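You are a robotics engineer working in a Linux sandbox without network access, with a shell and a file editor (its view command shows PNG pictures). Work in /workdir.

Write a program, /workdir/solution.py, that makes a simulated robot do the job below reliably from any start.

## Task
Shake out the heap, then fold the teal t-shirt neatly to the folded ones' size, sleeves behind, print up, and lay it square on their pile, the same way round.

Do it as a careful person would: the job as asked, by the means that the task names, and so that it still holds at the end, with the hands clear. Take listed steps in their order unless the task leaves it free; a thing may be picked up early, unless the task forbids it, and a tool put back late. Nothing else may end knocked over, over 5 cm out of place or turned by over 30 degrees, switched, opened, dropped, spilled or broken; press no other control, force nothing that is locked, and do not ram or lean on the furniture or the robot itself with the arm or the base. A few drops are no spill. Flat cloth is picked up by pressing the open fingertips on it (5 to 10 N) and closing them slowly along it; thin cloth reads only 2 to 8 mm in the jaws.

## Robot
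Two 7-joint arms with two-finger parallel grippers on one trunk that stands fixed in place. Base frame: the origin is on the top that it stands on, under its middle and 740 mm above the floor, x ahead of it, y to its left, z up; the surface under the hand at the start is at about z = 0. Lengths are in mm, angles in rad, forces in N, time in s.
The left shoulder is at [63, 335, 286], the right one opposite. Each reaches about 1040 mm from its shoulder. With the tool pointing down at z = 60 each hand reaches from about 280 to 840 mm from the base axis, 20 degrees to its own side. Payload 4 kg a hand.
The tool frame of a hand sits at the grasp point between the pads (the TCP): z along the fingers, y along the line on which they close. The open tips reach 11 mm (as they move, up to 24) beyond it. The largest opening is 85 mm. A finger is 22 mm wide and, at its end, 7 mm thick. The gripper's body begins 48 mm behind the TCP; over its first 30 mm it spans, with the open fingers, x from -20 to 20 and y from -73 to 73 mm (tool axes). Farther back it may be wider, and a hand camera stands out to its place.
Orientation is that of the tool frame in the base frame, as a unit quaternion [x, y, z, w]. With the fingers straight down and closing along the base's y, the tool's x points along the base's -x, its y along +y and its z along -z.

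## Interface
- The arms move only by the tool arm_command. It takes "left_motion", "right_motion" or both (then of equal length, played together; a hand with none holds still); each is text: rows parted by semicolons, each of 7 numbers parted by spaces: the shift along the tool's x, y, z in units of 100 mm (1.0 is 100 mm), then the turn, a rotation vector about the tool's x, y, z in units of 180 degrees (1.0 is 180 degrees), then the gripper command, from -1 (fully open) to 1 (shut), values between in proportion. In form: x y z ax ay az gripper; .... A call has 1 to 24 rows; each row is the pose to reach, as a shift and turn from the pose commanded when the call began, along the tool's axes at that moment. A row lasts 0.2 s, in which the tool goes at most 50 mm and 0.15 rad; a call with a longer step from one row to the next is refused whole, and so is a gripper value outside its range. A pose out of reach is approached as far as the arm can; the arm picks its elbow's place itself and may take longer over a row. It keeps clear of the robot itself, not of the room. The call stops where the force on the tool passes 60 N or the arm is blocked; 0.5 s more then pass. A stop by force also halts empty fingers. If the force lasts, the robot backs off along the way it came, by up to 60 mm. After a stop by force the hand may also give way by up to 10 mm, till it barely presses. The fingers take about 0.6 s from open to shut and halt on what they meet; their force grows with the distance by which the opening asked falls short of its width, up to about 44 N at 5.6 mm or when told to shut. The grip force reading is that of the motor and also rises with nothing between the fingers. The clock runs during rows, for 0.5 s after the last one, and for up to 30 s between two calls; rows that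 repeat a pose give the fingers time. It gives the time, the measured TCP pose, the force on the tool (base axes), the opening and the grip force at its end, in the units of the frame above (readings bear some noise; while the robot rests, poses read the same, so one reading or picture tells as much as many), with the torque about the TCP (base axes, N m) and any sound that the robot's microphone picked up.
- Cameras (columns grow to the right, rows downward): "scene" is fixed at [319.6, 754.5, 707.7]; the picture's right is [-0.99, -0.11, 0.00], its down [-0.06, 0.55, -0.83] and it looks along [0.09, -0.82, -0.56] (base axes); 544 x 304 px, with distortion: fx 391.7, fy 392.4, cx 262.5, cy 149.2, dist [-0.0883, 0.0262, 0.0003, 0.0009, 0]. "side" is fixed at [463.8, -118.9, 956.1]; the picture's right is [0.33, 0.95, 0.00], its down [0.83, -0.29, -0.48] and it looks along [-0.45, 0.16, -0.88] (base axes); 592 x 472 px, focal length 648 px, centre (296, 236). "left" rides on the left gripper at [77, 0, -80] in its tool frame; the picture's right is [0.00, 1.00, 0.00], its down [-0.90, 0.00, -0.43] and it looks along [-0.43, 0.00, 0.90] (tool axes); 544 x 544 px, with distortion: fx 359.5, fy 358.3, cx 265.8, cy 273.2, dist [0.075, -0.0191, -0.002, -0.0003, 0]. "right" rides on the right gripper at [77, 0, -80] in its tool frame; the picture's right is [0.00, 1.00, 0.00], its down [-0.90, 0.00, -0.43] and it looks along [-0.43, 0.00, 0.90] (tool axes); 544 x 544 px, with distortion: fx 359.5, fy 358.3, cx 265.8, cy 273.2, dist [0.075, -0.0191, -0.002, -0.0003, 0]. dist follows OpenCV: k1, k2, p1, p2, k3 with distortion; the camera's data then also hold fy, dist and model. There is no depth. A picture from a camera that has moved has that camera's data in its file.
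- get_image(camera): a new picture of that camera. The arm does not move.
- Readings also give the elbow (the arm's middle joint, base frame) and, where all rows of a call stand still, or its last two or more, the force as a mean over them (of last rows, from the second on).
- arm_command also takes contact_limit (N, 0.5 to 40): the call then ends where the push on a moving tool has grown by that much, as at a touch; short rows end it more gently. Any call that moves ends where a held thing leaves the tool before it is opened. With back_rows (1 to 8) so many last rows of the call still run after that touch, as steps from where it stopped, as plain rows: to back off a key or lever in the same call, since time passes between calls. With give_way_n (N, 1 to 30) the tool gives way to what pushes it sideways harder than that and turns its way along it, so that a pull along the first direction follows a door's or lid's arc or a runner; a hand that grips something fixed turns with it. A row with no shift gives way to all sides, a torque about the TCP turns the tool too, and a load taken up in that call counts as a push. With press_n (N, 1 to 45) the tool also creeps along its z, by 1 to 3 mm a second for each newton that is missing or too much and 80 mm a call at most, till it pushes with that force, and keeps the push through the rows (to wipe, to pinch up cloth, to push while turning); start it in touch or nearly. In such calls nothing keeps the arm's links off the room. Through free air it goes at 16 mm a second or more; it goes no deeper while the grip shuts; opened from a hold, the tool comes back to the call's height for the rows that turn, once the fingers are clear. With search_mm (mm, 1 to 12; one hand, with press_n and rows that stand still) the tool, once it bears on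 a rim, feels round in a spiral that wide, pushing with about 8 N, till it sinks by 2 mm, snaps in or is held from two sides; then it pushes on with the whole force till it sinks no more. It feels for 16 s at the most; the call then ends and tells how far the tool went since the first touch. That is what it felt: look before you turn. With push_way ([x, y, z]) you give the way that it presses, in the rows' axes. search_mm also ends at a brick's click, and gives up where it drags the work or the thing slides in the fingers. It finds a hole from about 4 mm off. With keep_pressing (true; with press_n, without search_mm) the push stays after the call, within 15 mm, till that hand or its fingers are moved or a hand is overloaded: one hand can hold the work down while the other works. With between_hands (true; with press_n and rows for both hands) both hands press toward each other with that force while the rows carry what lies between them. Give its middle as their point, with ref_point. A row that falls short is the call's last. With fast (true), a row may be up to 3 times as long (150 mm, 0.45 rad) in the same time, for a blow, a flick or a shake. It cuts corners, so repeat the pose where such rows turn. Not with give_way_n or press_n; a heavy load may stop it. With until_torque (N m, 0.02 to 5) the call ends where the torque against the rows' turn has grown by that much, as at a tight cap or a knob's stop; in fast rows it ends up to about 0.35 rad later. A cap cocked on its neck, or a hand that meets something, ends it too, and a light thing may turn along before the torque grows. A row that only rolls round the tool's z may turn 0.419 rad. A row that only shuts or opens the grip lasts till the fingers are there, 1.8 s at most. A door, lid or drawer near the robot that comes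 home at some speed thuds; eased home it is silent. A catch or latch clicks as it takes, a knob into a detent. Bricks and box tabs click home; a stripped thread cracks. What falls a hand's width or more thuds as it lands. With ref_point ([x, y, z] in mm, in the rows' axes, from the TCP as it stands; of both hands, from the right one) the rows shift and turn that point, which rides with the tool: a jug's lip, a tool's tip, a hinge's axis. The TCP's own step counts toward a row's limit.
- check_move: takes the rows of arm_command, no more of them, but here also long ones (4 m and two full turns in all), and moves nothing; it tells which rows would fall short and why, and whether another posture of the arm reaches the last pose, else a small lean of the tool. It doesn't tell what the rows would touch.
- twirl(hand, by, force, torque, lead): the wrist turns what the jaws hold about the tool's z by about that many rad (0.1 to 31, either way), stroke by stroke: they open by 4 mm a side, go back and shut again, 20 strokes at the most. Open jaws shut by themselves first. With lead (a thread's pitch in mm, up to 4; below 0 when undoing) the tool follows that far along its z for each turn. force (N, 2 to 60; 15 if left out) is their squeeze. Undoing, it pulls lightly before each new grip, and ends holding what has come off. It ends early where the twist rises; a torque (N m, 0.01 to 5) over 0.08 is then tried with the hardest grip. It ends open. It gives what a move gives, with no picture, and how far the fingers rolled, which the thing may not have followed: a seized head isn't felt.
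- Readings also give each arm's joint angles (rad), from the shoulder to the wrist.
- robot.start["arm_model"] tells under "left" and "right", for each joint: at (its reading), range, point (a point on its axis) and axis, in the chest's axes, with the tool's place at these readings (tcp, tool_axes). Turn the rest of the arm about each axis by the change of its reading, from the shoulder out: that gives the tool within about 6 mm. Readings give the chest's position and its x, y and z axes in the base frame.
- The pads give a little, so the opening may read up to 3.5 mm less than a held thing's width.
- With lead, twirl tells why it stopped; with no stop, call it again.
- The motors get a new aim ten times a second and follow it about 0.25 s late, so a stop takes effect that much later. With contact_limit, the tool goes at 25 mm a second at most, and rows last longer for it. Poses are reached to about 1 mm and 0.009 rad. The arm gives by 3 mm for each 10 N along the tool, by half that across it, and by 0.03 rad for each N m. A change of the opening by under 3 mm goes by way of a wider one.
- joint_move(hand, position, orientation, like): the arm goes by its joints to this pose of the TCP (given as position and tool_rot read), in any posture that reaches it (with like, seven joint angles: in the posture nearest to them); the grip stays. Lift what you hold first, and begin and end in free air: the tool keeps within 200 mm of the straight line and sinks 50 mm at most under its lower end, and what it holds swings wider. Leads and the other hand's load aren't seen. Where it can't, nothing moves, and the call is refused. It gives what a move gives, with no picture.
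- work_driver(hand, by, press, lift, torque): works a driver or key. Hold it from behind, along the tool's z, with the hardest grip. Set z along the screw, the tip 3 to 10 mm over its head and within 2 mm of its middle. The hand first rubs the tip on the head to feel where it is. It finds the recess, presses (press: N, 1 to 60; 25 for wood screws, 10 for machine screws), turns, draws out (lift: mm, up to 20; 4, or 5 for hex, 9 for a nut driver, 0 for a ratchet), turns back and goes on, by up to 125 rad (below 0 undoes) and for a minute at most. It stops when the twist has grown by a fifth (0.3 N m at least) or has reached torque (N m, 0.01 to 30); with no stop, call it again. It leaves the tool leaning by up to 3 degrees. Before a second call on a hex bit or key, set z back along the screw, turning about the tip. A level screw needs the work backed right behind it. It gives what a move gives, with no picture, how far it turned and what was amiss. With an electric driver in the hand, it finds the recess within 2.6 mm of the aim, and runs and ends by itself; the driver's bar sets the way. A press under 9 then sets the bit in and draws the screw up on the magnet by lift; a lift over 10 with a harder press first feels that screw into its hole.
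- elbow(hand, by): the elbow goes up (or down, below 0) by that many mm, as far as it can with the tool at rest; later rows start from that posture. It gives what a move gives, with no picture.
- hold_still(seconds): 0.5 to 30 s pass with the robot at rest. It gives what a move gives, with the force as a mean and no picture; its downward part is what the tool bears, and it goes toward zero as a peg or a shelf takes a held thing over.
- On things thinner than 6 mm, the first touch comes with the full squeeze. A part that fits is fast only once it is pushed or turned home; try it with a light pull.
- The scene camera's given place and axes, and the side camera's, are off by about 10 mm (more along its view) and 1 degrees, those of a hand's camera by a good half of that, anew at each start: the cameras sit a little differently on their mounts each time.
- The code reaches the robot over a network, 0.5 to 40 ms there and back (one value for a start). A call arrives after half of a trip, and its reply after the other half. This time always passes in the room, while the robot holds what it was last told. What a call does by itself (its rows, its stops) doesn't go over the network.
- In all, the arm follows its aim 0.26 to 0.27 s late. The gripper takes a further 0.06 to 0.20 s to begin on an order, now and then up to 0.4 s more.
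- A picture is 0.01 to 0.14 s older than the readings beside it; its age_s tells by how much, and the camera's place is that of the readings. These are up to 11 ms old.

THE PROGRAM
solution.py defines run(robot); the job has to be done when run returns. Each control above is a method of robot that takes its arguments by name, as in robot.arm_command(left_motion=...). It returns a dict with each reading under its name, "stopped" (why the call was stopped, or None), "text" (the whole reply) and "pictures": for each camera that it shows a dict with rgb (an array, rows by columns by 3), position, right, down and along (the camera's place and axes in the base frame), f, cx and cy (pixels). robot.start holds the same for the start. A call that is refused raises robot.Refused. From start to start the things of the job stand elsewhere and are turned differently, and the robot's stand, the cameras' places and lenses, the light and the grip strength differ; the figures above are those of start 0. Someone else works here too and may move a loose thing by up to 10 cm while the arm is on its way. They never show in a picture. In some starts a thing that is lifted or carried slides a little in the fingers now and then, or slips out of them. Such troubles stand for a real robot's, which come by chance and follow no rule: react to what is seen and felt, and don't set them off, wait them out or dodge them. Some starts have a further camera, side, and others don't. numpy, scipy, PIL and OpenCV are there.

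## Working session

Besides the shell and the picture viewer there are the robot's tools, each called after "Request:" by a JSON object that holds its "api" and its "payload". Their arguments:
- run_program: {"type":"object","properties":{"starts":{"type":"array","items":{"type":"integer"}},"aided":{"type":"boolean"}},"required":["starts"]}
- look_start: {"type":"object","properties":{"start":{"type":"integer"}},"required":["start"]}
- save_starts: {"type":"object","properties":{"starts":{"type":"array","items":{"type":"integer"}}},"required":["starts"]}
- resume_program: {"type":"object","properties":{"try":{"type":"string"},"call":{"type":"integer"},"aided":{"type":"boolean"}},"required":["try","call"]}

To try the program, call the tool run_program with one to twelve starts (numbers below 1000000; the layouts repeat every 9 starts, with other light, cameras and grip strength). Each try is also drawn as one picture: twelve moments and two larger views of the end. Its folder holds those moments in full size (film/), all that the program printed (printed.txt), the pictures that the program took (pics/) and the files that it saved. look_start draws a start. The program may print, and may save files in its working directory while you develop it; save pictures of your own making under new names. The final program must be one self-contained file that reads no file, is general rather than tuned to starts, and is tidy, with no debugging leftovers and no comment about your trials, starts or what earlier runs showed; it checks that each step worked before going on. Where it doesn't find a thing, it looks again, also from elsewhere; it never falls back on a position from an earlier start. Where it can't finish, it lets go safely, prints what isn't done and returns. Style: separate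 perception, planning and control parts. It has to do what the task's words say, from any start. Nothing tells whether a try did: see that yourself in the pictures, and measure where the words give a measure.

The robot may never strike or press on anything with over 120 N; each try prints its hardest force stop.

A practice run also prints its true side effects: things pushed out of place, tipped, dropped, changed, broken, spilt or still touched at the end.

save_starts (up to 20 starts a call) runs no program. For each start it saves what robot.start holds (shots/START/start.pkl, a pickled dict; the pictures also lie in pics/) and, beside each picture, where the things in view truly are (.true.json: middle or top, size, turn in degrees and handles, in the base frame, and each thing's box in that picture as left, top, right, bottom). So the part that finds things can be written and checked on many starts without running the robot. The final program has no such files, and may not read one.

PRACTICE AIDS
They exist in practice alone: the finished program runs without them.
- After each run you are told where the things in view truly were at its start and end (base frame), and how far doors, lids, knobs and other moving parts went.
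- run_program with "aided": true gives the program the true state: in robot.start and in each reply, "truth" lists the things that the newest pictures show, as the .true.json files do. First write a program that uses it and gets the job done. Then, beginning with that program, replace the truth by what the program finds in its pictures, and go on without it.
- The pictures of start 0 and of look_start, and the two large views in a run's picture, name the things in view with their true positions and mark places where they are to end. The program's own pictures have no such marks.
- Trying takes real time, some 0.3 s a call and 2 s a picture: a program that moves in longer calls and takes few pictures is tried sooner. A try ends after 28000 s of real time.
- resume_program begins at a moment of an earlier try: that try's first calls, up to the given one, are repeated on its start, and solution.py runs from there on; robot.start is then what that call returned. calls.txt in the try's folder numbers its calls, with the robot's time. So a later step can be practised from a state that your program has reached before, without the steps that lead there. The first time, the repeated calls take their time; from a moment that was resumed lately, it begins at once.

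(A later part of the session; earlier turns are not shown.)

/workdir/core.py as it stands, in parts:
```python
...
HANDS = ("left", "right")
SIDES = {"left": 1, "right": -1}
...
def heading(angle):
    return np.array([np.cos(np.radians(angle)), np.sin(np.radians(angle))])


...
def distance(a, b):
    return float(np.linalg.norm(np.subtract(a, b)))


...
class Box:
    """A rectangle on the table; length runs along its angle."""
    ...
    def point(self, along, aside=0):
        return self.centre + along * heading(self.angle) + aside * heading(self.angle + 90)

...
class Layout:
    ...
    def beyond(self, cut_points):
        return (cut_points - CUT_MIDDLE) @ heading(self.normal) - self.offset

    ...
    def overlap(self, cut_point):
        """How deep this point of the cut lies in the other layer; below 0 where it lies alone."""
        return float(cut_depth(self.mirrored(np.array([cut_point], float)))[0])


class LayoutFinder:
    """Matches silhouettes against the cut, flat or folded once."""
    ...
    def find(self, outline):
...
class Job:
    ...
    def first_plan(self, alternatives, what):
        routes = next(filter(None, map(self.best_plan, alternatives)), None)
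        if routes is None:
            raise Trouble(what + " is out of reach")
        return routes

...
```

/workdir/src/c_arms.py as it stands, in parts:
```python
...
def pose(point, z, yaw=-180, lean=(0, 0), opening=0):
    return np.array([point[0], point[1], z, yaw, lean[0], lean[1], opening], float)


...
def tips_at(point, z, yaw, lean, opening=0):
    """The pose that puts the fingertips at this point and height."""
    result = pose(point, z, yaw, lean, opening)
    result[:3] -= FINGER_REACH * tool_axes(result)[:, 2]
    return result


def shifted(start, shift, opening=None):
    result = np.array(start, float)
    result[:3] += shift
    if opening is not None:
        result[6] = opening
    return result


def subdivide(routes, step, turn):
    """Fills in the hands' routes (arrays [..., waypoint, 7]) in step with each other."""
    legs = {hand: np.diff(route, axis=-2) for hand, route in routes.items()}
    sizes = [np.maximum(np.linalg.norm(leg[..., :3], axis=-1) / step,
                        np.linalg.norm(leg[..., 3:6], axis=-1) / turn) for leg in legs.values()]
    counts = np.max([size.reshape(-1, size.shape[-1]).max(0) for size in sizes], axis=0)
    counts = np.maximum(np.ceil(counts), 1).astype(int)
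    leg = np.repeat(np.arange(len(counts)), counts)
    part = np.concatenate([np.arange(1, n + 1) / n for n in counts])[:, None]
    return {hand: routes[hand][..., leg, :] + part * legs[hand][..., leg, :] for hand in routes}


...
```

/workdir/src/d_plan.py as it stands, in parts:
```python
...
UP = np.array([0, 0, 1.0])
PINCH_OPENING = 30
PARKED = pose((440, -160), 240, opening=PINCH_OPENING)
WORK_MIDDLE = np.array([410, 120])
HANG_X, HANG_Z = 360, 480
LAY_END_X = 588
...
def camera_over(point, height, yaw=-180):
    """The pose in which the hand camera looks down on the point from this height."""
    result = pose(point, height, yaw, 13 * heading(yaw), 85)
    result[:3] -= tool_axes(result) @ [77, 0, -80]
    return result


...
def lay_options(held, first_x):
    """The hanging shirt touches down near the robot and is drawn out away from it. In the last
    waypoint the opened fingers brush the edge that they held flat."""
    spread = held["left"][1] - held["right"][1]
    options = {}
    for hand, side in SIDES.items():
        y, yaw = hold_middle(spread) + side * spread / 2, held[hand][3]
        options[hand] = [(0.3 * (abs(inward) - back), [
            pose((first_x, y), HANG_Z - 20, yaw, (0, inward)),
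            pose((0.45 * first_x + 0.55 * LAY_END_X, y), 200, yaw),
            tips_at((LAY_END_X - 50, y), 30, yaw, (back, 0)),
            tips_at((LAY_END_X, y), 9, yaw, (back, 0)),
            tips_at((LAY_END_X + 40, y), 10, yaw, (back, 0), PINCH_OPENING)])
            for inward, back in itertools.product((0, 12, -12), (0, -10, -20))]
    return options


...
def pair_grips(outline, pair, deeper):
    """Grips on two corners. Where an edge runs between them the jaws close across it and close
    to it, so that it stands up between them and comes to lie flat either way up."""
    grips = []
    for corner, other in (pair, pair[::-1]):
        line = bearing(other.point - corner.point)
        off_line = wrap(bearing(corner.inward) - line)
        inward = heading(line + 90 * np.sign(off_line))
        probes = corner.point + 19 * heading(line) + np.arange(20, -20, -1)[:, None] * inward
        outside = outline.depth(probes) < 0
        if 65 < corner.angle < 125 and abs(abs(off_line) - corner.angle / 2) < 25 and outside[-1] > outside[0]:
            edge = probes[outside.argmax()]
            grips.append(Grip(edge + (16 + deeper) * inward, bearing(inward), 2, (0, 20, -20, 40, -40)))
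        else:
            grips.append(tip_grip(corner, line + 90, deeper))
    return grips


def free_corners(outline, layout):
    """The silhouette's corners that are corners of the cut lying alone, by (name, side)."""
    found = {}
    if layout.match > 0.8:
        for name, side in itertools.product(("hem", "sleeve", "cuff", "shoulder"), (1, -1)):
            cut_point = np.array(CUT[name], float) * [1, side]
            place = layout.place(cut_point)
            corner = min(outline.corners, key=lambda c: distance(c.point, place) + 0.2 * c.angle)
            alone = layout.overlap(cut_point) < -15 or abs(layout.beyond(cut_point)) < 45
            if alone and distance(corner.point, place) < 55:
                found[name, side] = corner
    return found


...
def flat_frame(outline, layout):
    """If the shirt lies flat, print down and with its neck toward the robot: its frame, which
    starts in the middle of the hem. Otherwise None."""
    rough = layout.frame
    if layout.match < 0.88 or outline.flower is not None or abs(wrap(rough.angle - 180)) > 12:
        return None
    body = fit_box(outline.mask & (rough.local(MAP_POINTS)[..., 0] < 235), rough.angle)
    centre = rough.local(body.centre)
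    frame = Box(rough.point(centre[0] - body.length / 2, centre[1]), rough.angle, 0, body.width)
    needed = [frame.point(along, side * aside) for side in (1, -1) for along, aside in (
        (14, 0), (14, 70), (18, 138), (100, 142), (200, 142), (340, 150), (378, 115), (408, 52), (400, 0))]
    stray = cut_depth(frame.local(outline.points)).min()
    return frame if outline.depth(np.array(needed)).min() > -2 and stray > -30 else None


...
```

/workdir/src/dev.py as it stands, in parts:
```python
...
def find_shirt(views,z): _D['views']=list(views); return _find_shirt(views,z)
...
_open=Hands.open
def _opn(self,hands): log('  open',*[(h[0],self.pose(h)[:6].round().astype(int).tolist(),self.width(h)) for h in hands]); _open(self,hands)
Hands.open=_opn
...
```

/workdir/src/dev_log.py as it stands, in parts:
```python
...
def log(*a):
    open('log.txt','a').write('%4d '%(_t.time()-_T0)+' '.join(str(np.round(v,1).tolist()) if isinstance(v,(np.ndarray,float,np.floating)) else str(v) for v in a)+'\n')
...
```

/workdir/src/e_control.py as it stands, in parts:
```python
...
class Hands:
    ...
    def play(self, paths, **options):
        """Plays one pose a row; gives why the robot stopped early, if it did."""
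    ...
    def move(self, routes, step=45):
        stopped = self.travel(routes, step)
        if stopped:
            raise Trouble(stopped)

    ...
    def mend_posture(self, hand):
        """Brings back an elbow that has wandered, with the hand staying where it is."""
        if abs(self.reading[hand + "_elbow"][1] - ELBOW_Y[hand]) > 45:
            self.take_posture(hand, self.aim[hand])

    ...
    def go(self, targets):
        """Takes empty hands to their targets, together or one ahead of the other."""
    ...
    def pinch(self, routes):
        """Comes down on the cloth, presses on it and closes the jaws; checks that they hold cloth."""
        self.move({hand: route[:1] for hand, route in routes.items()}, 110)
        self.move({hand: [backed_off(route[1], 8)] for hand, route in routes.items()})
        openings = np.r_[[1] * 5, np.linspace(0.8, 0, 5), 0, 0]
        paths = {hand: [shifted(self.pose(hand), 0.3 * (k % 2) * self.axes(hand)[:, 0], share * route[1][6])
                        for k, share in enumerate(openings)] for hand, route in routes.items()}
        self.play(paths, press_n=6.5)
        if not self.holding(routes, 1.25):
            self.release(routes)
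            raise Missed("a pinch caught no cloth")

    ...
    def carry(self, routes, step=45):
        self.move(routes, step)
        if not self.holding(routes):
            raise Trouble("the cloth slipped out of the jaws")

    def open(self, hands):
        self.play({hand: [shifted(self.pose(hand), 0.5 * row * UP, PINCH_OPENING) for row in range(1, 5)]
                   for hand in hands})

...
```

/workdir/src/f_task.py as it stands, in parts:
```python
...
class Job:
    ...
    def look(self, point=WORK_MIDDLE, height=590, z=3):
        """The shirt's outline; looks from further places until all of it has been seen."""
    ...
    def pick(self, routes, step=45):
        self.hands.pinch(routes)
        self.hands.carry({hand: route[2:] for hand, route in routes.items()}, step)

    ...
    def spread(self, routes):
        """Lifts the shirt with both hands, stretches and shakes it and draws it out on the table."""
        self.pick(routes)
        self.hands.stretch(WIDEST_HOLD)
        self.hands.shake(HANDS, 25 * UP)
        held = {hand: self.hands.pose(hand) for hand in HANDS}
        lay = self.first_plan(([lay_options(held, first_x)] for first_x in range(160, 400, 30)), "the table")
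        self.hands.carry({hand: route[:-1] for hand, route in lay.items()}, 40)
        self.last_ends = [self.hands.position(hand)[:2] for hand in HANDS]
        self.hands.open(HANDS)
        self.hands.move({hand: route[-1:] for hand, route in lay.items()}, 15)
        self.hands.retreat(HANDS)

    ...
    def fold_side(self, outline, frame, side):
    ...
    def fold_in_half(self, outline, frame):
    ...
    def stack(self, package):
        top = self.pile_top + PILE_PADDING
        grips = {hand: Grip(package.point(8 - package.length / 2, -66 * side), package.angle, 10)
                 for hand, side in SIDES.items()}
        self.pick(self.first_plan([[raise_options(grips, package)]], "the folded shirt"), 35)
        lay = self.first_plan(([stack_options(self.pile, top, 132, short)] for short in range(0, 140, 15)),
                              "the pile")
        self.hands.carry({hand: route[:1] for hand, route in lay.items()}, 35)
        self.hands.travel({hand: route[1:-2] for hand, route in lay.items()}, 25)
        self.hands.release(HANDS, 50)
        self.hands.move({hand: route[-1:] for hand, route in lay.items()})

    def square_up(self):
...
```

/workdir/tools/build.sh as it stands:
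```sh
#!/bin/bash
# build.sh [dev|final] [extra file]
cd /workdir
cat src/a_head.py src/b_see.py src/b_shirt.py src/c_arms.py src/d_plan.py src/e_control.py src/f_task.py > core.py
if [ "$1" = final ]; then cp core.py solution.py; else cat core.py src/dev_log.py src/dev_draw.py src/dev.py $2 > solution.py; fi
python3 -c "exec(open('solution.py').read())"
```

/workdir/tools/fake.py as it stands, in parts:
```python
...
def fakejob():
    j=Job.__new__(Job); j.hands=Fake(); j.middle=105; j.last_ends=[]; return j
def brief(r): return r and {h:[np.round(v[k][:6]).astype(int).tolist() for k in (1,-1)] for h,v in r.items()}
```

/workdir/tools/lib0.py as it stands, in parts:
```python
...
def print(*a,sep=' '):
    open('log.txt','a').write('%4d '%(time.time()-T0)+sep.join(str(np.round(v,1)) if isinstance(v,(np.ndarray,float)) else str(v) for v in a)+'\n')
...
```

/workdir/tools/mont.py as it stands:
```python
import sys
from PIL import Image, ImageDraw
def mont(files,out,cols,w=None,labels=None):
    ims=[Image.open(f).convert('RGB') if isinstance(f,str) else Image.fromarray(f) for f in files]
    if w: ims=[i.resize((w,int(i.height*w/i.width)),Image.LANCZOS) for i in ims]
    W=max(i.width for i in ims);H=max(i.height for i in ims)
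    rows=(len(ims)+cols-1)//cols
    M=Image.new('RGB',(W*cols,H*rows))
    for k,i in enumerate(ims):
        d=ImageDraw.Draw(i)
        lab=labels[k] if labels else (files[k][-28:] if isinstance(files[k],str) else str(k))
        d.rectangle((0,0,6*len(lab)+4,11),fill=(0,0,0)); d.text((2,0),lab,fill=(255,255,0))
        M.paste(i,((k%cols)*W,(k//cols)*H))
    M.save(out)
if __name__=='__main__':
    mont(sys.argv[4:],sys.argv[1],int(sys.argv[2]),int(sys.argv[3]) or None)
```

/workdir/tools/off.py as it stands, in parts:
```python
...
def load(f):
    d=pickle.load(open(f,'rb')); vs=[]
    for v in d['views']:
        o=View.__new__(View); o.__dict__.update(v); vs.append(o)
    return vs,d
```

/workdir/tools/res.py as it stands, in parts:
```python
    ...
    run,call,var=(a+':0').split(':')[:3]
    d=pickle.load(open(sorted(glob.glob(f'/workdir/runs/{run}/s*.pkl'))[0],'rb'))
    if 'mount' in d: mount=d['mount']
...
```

View /workdir/view/a.png

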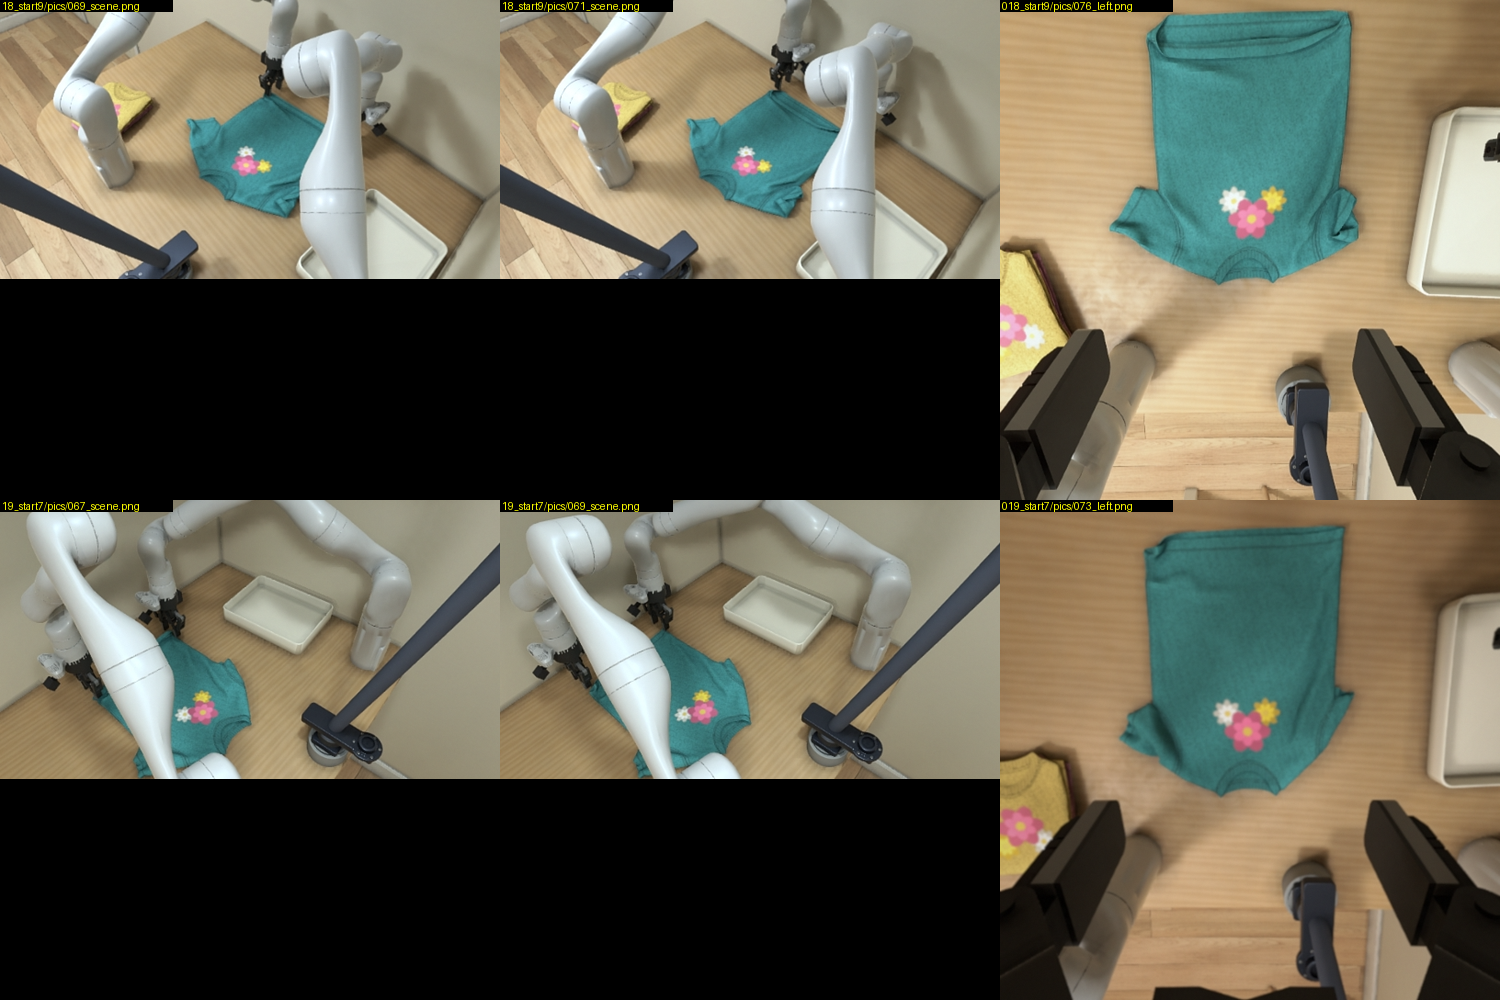

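```bash
cd /workdir
python3 - <<'E'
def sub(f,a,b,n=1):
    s=open(f).read(); assert a in s,(f,a); open(f,'w').write(s.replace(a,b,n))
f='/workdir/src/d_plan.py'
sub(f,'''In the last
    waypoint the opened fingers brush the edge that they held flat."""''','''In the last
    three waypoints the opened fingers brush the edge that they held flat."""''')
sub(f,'''            pose((first_x, y), HANG_Z - 20, yaw, (0, inward)),
            pose((0.45 * first_x + 0.55 * LAY_END_X, y), 200, yaw),
            tips_at((LAY_END_X - 50, y), 30, yaw, (back, 0)),
            tips_at((LAY_END_X, y), 9, yaw, (back, 0)),
            tips_at((LAY_END_X + 40, y), 10, yaw, (back, 0), PINCH_OPENING)])
''','''            pose((first_x, y), HANG_Z + 5, yaw, (0, inward)),
            pose((first_x + 15, y), HANG_Z - 45, yaw, (0, inward)),
            pose((0.5 * (first_x + LAY_END_X), y), 215, yaw),
            tips_at((LAY_END_X - 50, y), 30, yaw, (back, 0)),
            tips_at((LAY_END_X, y), 9, yaw, (back, 0)),
            *(tips_at((LAY_END_X + ahead, y), z - 0.45 * back, yaw, (back, 0), BRUSH_OPENING)
              for ahead, z in ((-4, 3), (30, 3), (55, 13)))])
''')
sub(f,'PINCH_OPENING = 30\n','PINCH_OPENING, BRUSH_OPENING = 30, 46\n')
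sub(f,'(16 + deeper) * inward','(15 + deeper) * inward')
sub(f,'''            place = layout.place(cut_point)
            corner = min(outline.corners, key=lambda c: distance(c.point, place) + 0.2 * c.angle)
            alone = layout.overlap(cut_point) < -15 or abs(layout.beyond(cut_point)) < 45
            if alone and distance(corner.point, place) < 55:
''','''            beyond = layout.beyond(cut_point)
            if layout.overlap(cut_point) > -15 and not -30 < beyond < 60:
                continue
            place = layout.place(cut_point - beyond * heading(layout.normal) * (0 < beyond < 60))
            corner = min(outline.corners, key=lambda c: distance(c.point, place) + 0.2 * c.angle)
            if distance(corner.point, place) < 55:
''')
sub(f,'(14, 0), (14, 70), (18, 138), (100, 142)','(20, 0), (25, 70), (45, 135), (100, 140)')
f='/workdir/src/e_control.py'
sub(f,'''    def open(self, hands):
        self.play({hand: [shifted(self.pose(hand), 0.5 * row * UP, PINCH_OPENING) for row in range(1, 5)]''','''    def open(self, hands, opening=PINCH_OPENING):
        self.play({hand: [shifted(self.pose(hand), 0.4 * row * UP, opening) for row in range(1, 5)]''')
f='/workdir/src/f_task.py'
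sub(f,'''        self.hands.carry({hand: route[:-1] for hand, route in lay.items()}, 40)
''','''        self.hands.carry(legs(lay, 0, 1), 35)
        self.hands.carry(legs(lay, 1, -3), 40)
''')
sub(f,'''        self.hands.open(HANDS)
        self.hands.move({hand: route[-1:] for hand, route in lay.items()}, 15)
''','''        self.hands.open(HANDS, BRUSH_OPENING)
        self.hands.move(legs(lay, -3), 12)
''')
sub(f,'{hand: route[2:] for hand, route in routes.items()}','legs(routes, 2)')
sub(f,'{hand: route[:1] for hand, route in lay.items()}','legs(lay, 0, 1)')
sub(f,'{hand: route[1:-2] for hand, route in lay.items()}','legs(lay, 1, -2)')
sub(f,'{hand: route[-1:] for hand, route in lay.items()}','legs(lay, -1)')
sub('/workdir/src/e_control.py','{hand: route[:1] for hand, route in routes.items()}','legs(routes, 0, 1)')
sub('/workdir/src/c_arms.py','def subdivide(','''def legs(routes, first, end=None):
    return {hand: route[first:end] for hand, route in routes.items()}


def subdivide(''')
s=open('/workdir/src/c_arms.py').read()
s=s.replace("legs = {hand: np.diff","spans = {hand: np.diff").replace("for leg in legs.values()]","for span in spans.values()]").replace("np.linalg.norm(leg[..., :3], axis=-1) / step","np.linalg.norm(span[..., :3], axis=-1) / step").replace("np.linalg.norm(leg[..., 3:6], axis=-1) / turn","np.linalg.norm(span[..., 3:6], axis=-1) / turn").replace("part * legs[hand]","part * spans[hand]")
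open('/workdir/src/c_arms.py','w').write(s)
sub('/workdir/src/dev.py','def _opn(self,hands):','def _opn(self,hands,*a):'); sub('/workdir/src/dev.py','_open(self,hands)','_open(self,hands,*a)')
E
cat > exp/fold2.py <<'E'
def exp(job,robot,var):
    H=job.hands
    o=job.look(); L=job.finder.find(o); o.flower=None
    frame=flat_frame(o,L)
    if not frame: return
    for side in (-1,1): o=job.fold_side(o,frame,side)
    job.stack(job.fold_in_half(o,frame)); job.square_up()
E
tail -2 runs/018_start9/calls.txt;  python3 tools/res.py exp/fold2.py 018_start9:55:a
cat > /tmp/t3.py <<'E'
exec(open('/workdir/tools/off.py').read()); exec(open('/workdir/tools/fake.py').read())
F=LayoutFinder()
for f in ['018_start9/s01','019_start7/s01','014_start7/s02','016_start9/s01']:
    vs,d=load('/workdir/runs/'+f+'.pkl'); o,u=find_shirt(vs,3); L=F.find(o); o.flower=None; fr=flat_frame(o,L); print(f,fr)
    if fr:
        j=fakejob(); j.pile=Box(**d['pile']); j.pile_top=33; j.look=lambda *a,**k:(j.hands.go({'right':PARKED,'left':camera_over(WORK_MIDDLE,590)}),j.hands.mend_posture('right'),j.hands.mend_posture('left'),o)[-1]
        p=j.hands.pinch; j.hands.pinch=lambda r:(print('  ',brief(r)),p(r))
        try:
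            for s in (-1,1): j.fold_side(o,fr,s)
            j.stack(Box(fr.point(330),fr.angle,220,184)); print('  ',j.hands.aim)
        except Trouble as e: print(e)
E
python3 /tmp/t3.py
```

```text
54 123.6 s joint_move
55 123.6 s get_image
[(123.6, 'a')]
018_start9/s01 Box(centre=array([654.6, 102. ]), angle=np.float64(179.0523334316097), length=0, width=np.float64(315.36819152909663))
   {'left': [[318, 308, 36, -181, 0, 0], [314, 87, 34, -181, 0, 10]], 'right': [[625, 228, 35, -181, -18, 0], [624, 152, 33, -181, -18, 0]]}
   {'left': [[621, -38, 35, -181, -18, 0], [623, 67, 33, -181, -18, 0]], 'right': [[312, -76, 36, -181, 0, 0], [315, 116, 34, -181, 0, 0]]}
   {'left': [[428, 179, 43, -91, 0, 18], [318, 181, 313, -91, 0, 18]], 'right': [[426, 40, 44, -91, 0, 0], [316, 42, 314, -91, 0, 0]]}
   {'left': array([258.3, 637.1, 301. , -69.7,   0. ,   0. ,  30. ]), 'right': array([300.1, 498.4, 295.4, -69.7, -10.4, -38.6,  30. ])}
019_start7/s01 None
014_start7/s02 Box(centre=array([653.6, 106.5]), angle=np.float64(175.96979994378793), length=0, width=np.float64(311.9740494099126))
   {'left': [[321, 330, 36, -184, 0, 0], [305, 106, 34, -184, 0, 0]], 'right': [[633, 250, 35, -164, -17, -5], [625, 137, 33, -164, -17, -5]]}
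   {'left': [[612, -31, 35, -184, -18, 1], [620, 74, 33, -184, -18, 1]], 'right': [[293, -57, 36, -184, 0, 0], [307, 144, 34, -184, 0, 0]]}
   {'left': [[431, 196, 43, -94, 1, 18], [322, 203, 313, -94, 1, 18]], 'right': [[422, 57, 44, -94, 0, 0], [312, 64, 314, -94, 0, 0]]}
   {'left': array([264.3, 606.2, 301. , -81.7,   0. ,   0. ,  30. ]), 'right': array([279.4, 460.7, 295.4, -81.7, -10.4, -38.6,  30. ])}
016_start9/s01 Box(centre=array([659.3,  99.8]), angle=np.float64(178.88509078824978), length=0, width=np.float64(315.36019374468776))
   {'left': [[315, 307, 36, -181, 0, 0], [311, 82, 34, -181, 0, 0]], 'right': [[631, 226, 35, -161, -17, -6], [629, 145, 33, -161, -17, -6]]}
   {'left': [[625, -44, 35, -181, -18, 0], [627, 69, 33, -181, -18, 0]], 'right': [[312, -77, 36, -181, 0, 0], [316, 115, 34, -181, 0, 0]]}
   {'left': [[433, 178, 43, -91, 0, 18], [323, 180, 313, -91, 0, 18]], 'right': [[430, 38, 44, -91, 0, 0], [320, 40, 314, -91, 0, 0]]}
   {'left': array([258.3, 637.1, 301. , -69.7,   0. ,   0. ,  30. ]), 'right': array([300.1, 498.4, 295.4, -69.7, -10.4, -38.6,  30. ])}
```

Request:
{"api": "resume_program", "payload": {"try": "018_start9", "call": 55, "aided": true}}

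```text
start 9: the program ran to its end; ended at 243 s after 49 calls; force stops 0; side effects: none; picture: runs/020_start9/film.png
truly, at the start (base frame, mm): teal t-shirt middle [204.0, 22.0, 32.0], its own corners (two of the hem, then the upper outer ends) [[200.0, 101.0, 1.0], [209.0, 29.0, 1.0], [106.0, -27.0, 1.0], [281.0, 77.0, 1.0]], the middle of its top edge [182.0, -62.0, 5.0], 20% lying open; shirt basket middle [361.0, -305.0, 25.0], turned 178.0 degrees
truly, at the end (base frame, mm): teal t-shirt middle [365.0, 106.0, 13.0], its own corners (two of the hem, then the upper outer ends) [[279.0, 55.0, 31.0], [294.0, 174.0, 13.0], [340.0, 110.0, 13.0], [322.0, 111.0, 22.0]], the middle of its top edge [239.0, 127.0, 2.0], 30% lying open; shirt basket middle [361.0, -305.0, 25.0], turned 178.0 degrees
```

```bash
cd /workdir; r=$(ls -d runs/* | tail -1); echo $r; cut -c1-220 $r/log.txt; python3 tools/mont.py view/a.png 3 500 $r/pics/*left.png
```

```text
runs/020_start9
  42 RESUME 123.6 a
  45 LOOK 1 t125 cov 0.94 m 0.95 fl 3432 v 1 top 35.0
  45   box [536.9, 103.9] 180.1 236.2 315.4
  45 FLAT [655.0, 102.2] 179.2 315.4
 131  pinch 9s ('l', [315, 308, 27, -181, 0, 0], 1.9, 6.6) ('r', [631, 230, 28, -181, -18, 0], 1.9, 7.2)
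 151   open ('l', [312, 85, 31, -181, 0, 10], 1.9) ('r', [624, 151, 31, -181, -18, 0], 1.9)
 193 LOOK 2 t149 cov 0.69 m 0.93 fl 72 v 1 top 43.0
 193    profile [89, 89, 93, 93, 92, 94, 94, 93, 95, 95, 94, 96, 97, 97, 97, 95] [141, 143, 145, 146, 146, 144, 145, 145, 143, 144, 176, 178, 185, 185, 179, 144]
 232  pinch 4s ('l', [628, -24, 28, -181, -19, 0], 2.6, 7.1) ('r', [312, -65, 28, -180, 0, -1], 3.6, 6.5)
 248   open ('l', [622, 54, 33, -181, -18, 1], 2.6) ('r', [316, 103, 33, -181, 0, 0], 3.0)
 286 LOOK 3 t168 cov 0.50 m 0.87 fl 0 v 2 top 41.0
 286    profile [77, 81, 85, 86, 88, 90, 91, 91, 93, 93, 94, 94, 95, 95, 93, 93] [81, 85, 87, 90, 92, 92, 93, 93, 93, 92, 92, 90, 91, 89, 89, 86]
 286   box [445.2, 105.3] 178.2 427.6 185.1
 345  pinch 8s ('l', [649, 168, 28, -92, 0, 0], 0.0, 5.6) ('r', [648, 33, 28, -271, 0, 0], 2.7, 7.0)
 345   open ('l', [649, 168, 28, -92, 0, 0], 0.0) ('r', [648, 33, 28, -271, 0, 0], 2.7)
 366 TROUBLE a pinch caught no cloth
 372   posture right [189.5, -294.3, 684.6] [174.2, -252.1, 683.9] 
 374 LOOK 4 t190 cov 0.50 m 0.85 fl 0 v 1 top 41.0
 374    profile [77, 81, 87, 88, 90, 92, 92, 93, 93, 93, 94, 94, 95, 95, 93, 91] [81, 85, 87, 92, 92, 94, 95, 95, 95, 93, 92, 90, 91, 89, 87, 84]
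 374   box [447.2, 105.1] 178.0 422.2 186.0
 417  pinch 4s ('l', [648, 168, 28, -91, 0, 0], 0.1, 5.7) ('r', [643, 33, 28, -272, 0, 0], 2.5, 7.2)
 417   open ('l', [648, 168, 28, -91, 0, 0], 0.1) ('r', [643, 33, 28, -272, 0, 0], 2.5)
 442 TROUBLE a pinch caught no cloth
 447   posture right [189.8, -286.2, 683.7] [171.4, -248.3, 684.7] 
 449 LOOK 5 t208 cov 0.50 m 0.85 fl 0 v 1 top 41.0
 449    profile [76, 81, 85, 87, 90, 92, 92, 93, 93, 93, 94, 94, 95, 95, 93, 91] [83, 87, 89, 94, 94, 94, 95, 95, 95, 94, 92, 90, 91, 89, 87, 86]
 449   box [447.0, 104.4] 178.0 420.7 186.0
 483  pinch 4s ('l', [641, 168, 28, -92, 0, 0], 1.4, 6.5) ('r', [636, 30, 29, -272, 0, 0], 2.6, 8.0)
 514   open ('l', [291, 178, 40, -92, 0, 0], 1.4) ('r', [287, 38, 40, -272, 0, 0], 2.6)
 545 LOOK 6 t227 cov 0.28 m 0.67 fl 0 v 1 top 60.0
 545   box [355.2, 109.9] 178.9 235.0 190.0
 640  pinch 8s ('l', [468, 178, 33, -91, 0, 18], 2.7, 7.2) ('r', [465, 45, 28, -91, 0, 0], 0.0, 6.6)
 640   open ('l', [468, 178, 33, -91, 0, 18], 2.7) ('r', [465, 45, 28, -91, 0, 0], 0.0)
 682 TROUBLE a pinch caught no cloth
 682 TROUBLE a pinch caught no cloth
 682 END 243.4 {'name': 'teal t-shirt', 'centre': [367.0, 108.0, 14.0], 'corners': [[242.0, 192.0, 3.0], [261.0, 28.0, 7.0], [447.0, 11.0, 22.0], [468.0, 196.0, 20.0]], 'top_z': 60.0, 'own_corners': [[279.0, 70.0, 31.0],
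```

View /workdir/view/a.png

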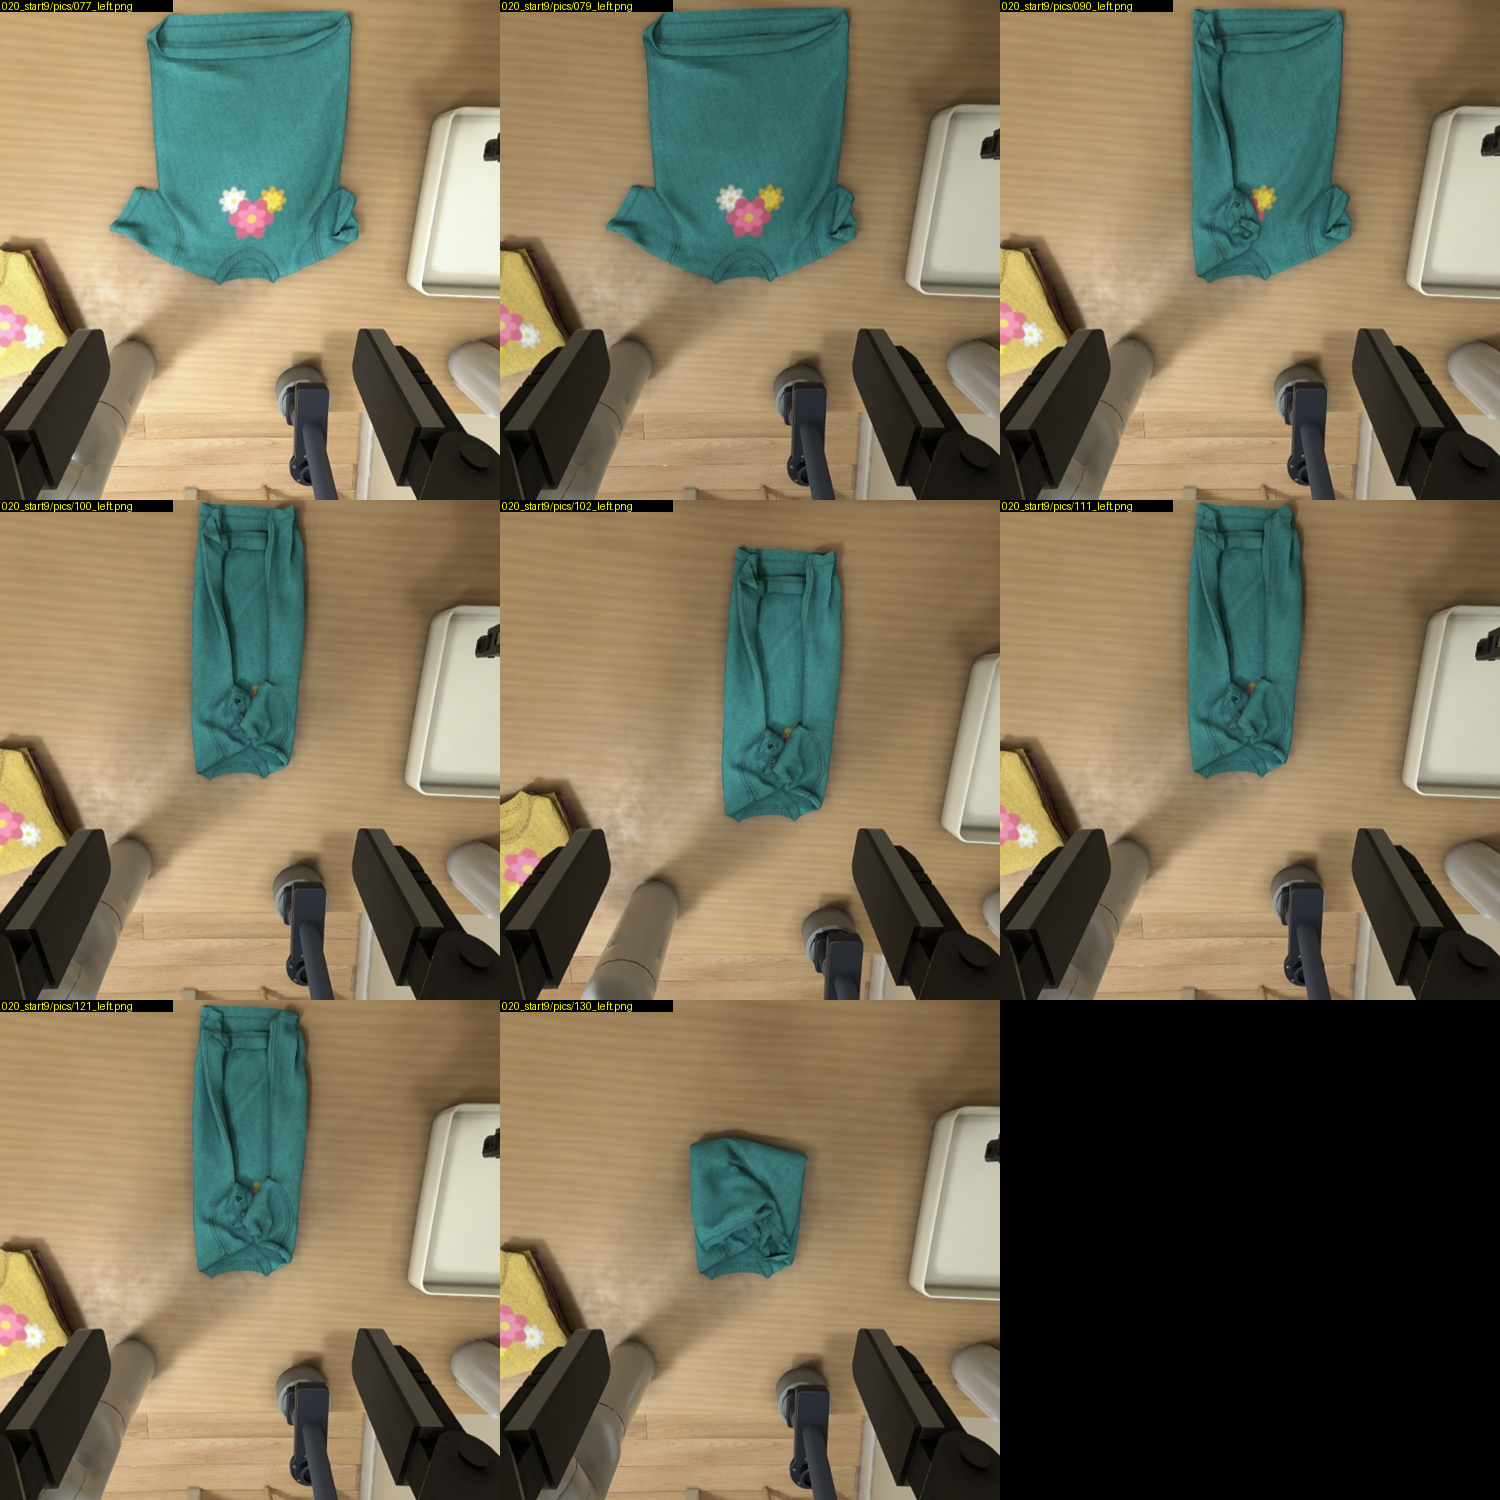

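```bash
cd /workdir; ls runs/007_start3/pics runs/008_start3/pics | tr '\n' ' '; python3 tools/mont.py view/a.png 3 544 runs/020_start9/film/0[89]* runs/020_start9/film/1* $(ls runs/007_start3/film/* | tail -1) $(ls runs/008_start3/film/* | sed -n 10p)
```

```text
runs/007_start3/pics: 062_right.json 062_right.png 068_right.json 068_right.png 071_right.json 071_right.png 076_right.json 076_right.png 080_right.json 080_right.png 084_right.json 084_right.png 087_scene.json 087_scene.png 091_right.json 091_right.png  runs/008_start3/pics: 081_right.json 081_right.png 086_right.json 086_right.png 088_scene.json 088_scene.png 092_right.json 092_right.png 098_left.json 098_left.png 100_right.json 100_right.png 101_scene.json 101_scene.png 104_scene.json 104_scene.png 106_left.json 106_left.png 109_left.json 109_left.png 
```

View /workdir/view/a.png

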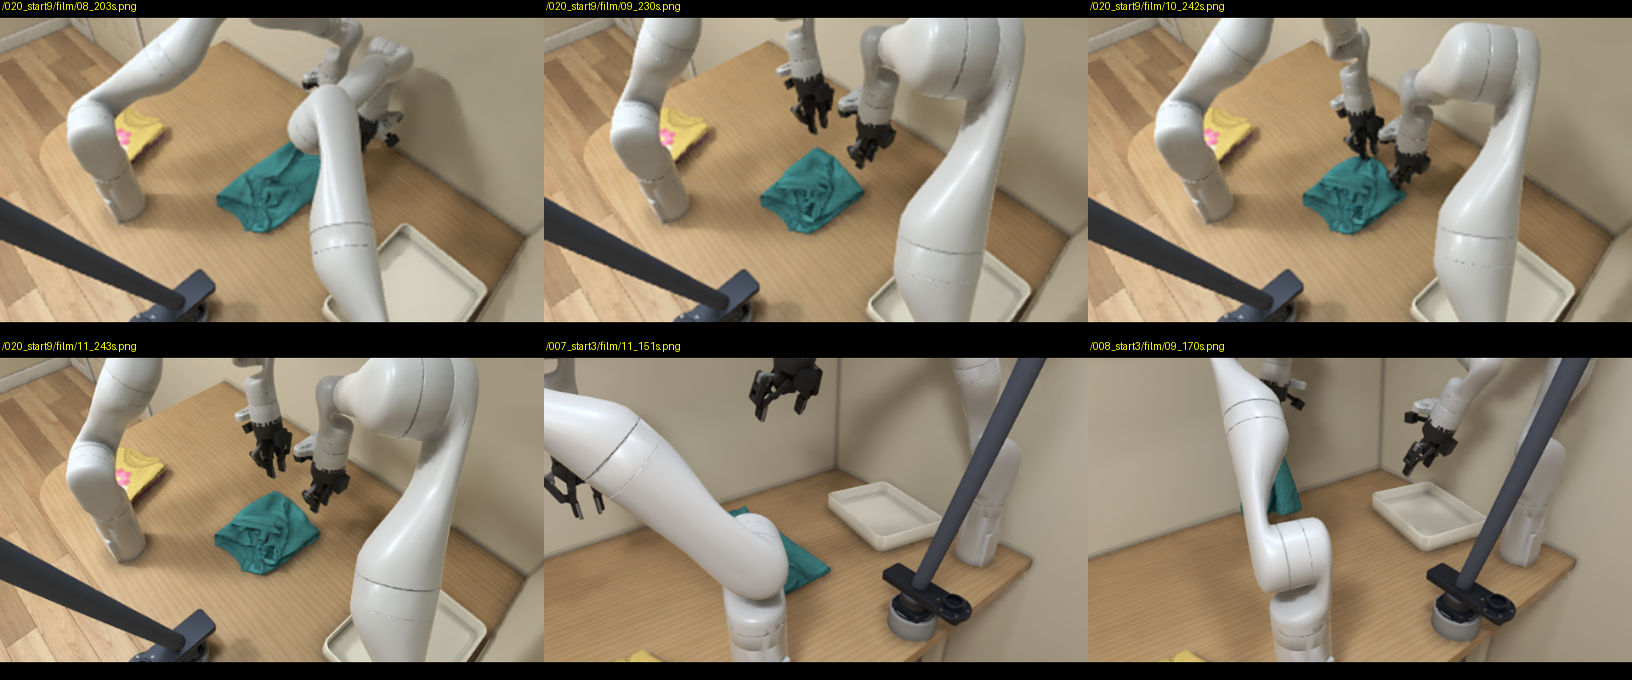

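```bash
cd /workdir; python3 tools/mont.py view/a.png 3 480 runs/007_start3/pics/0{62,76,80,91}_right.png runs/008_start3/pics/092_right.png runs/008_start3/pics/109_left.png
```

```text
(no output)
```

View /workdir/view/a.png

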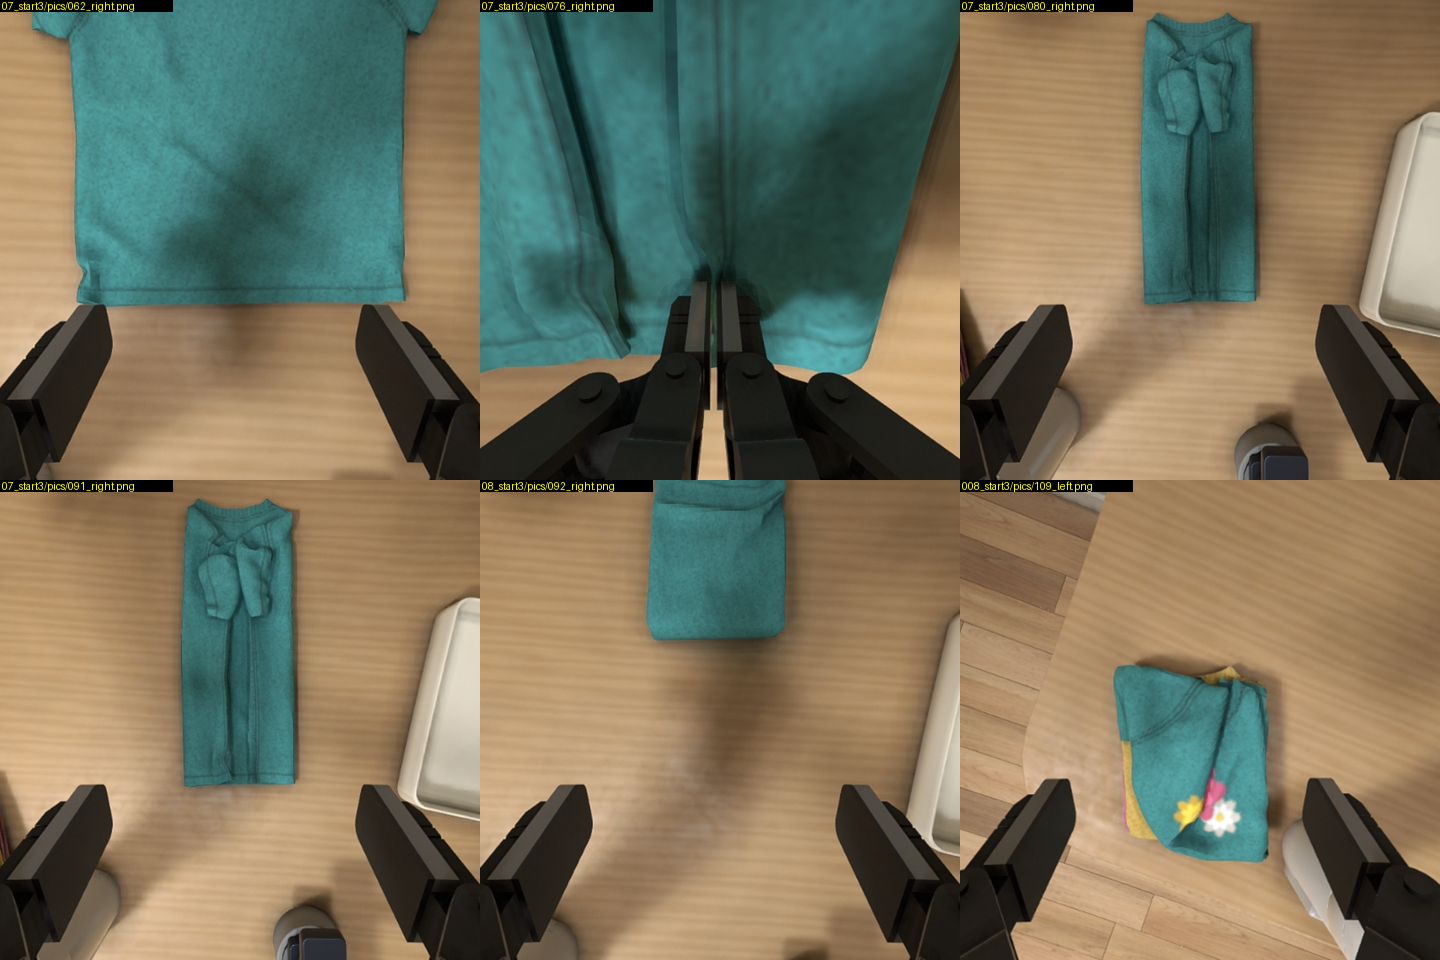

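```bash
cd /workdir; cat > exp/smooth1.py <<'E'
def exp(job,robot,var):
    H=job.hands
    o=job.look(); L=job.finder.find(o); o.flower=None
    frame=flat_frame(o,L)
    def stroke(a,b,yaws):
        opt={}
        for h,s in SIDES.items():
            opt[h]=[]
            for yaw in yaws:
              for lean in (0,10,-10,-20):
                ln=np.array([lean,0]) if yaw==-180 else lean*heading(yaw)
                P=lambda p,z: tips_at(frame.point(p[0],-s*p[1]),z,yaw+frame.angle-180,ln,46)
                opt[h].append((abs(lean),[P(a,70),P(a,3),P(b,3),P(b,70)]))
        r=job.first_plan([[opt]],'stroke'); log(r['left'][1],r['right'][1])
        H.move(legs(r,0,1),110); H.move(legs(r,1,2),25); H.move(legs(r,2,3),20); log(H.reading['left_wrist_force'],H.reading['right_wrist_force']); H.move(legs(r,3))
    stroke((325,105),(315,240),(-90,-270)); job.look()
    stroke((100,122),(-5,125),(-180,)); job.look()
E
python3 tools/res.py exp/smooth1.py 018_start9:55:a
```

```text
[(123.6, 'a')]
```

Request:
{"api": "resume_program", "payload": {"try": "018_start9", "call": 55, "aided": true}}

```text
start 9: the program ran to its end; ended at 131 s after 5 calls; force stops 0; side effects: shirt is still touched; picture: runs/021_start9/film.png
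truly, at the start (base frame, mm): teal t-shirt middle [204.0, 22.0, 32.0], its own corners (two of the hem, then the upper outer ends) [[200.0, 101.0, 1.0], [209.0, 29.0, 1.0], [106.0, -27.0, 1.0], [281.0, 77.0, 1.0]], the middle of its top edge [182.0, -62.0, 5.0], 20% lying open; shirt basket middle [361.0, -305.0, 25.0], turned 178.0 degrees
truly, at the end (base frame, mm): teal t-shirt middle [416.0, 134.0, 7.0], its own corners (two of the hem, then the upper outer ends) [[595.0, -6.0, 14.0], [598.0, 262.0, 22.0], [320.0, 369.0, 8.0], [384.0, -120.0, 3.0]], the middle of its top edge [304.0, 108.0, 34.0], 79% lying open; shirt basket middle [361.0, -305.0, 25.0], turned 178.0 degrees; folded yellow t-shirt middle [174.0, 535.0, 31.0], turned -70.0 degrees; folded pink t-shirt middle [171.0, 540.0, 10.0], turned -73.0 degrees
```

```bash
cd /workdir; r=$(ls -d runs/* | tail -1); echo $r; cut -c1-220 $r/log.txt | grep -v profile; python3 tools/mont.py view/a.png 3 500 $(ls $r/pics/*left.png | tail -3)
```

```text
runs/021_start9
   1 RESUME 123.6 a
   4 LOOK 1 t125 cov 0.93 m 0.94 fl 3428 v 1 top 35.0
   4   box [536.6, 103.9] 180.3 236.5 315.4
   4 FLAT [654.8, 102.0] 179.1 315.4
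   4 [331.5, 212.2, 27.0, -90.9, 0.0, -0.0, 46.0] [328.2, 2.2, 27.0, -90.9, 0.0, -0.0, 46.0]
  33   play [] the left hand fell short | 
  33 TROUBLE the left hand fell short
  33 TROUBLE the left hand fell short
  33 END 131.3 {'name': 'teal t-shirt', 'centre': [424.0, 107.0, 4.0], 'corners': [[321.0, 348.0, 11.0], [303.0, -88.0, 3.0], [655.0, -43.0, 4.0], [624.0, 262.0, 8.0]], 'top_z': 35.0, 'own_corners': [[649.0, -41.0, 11.0]
```

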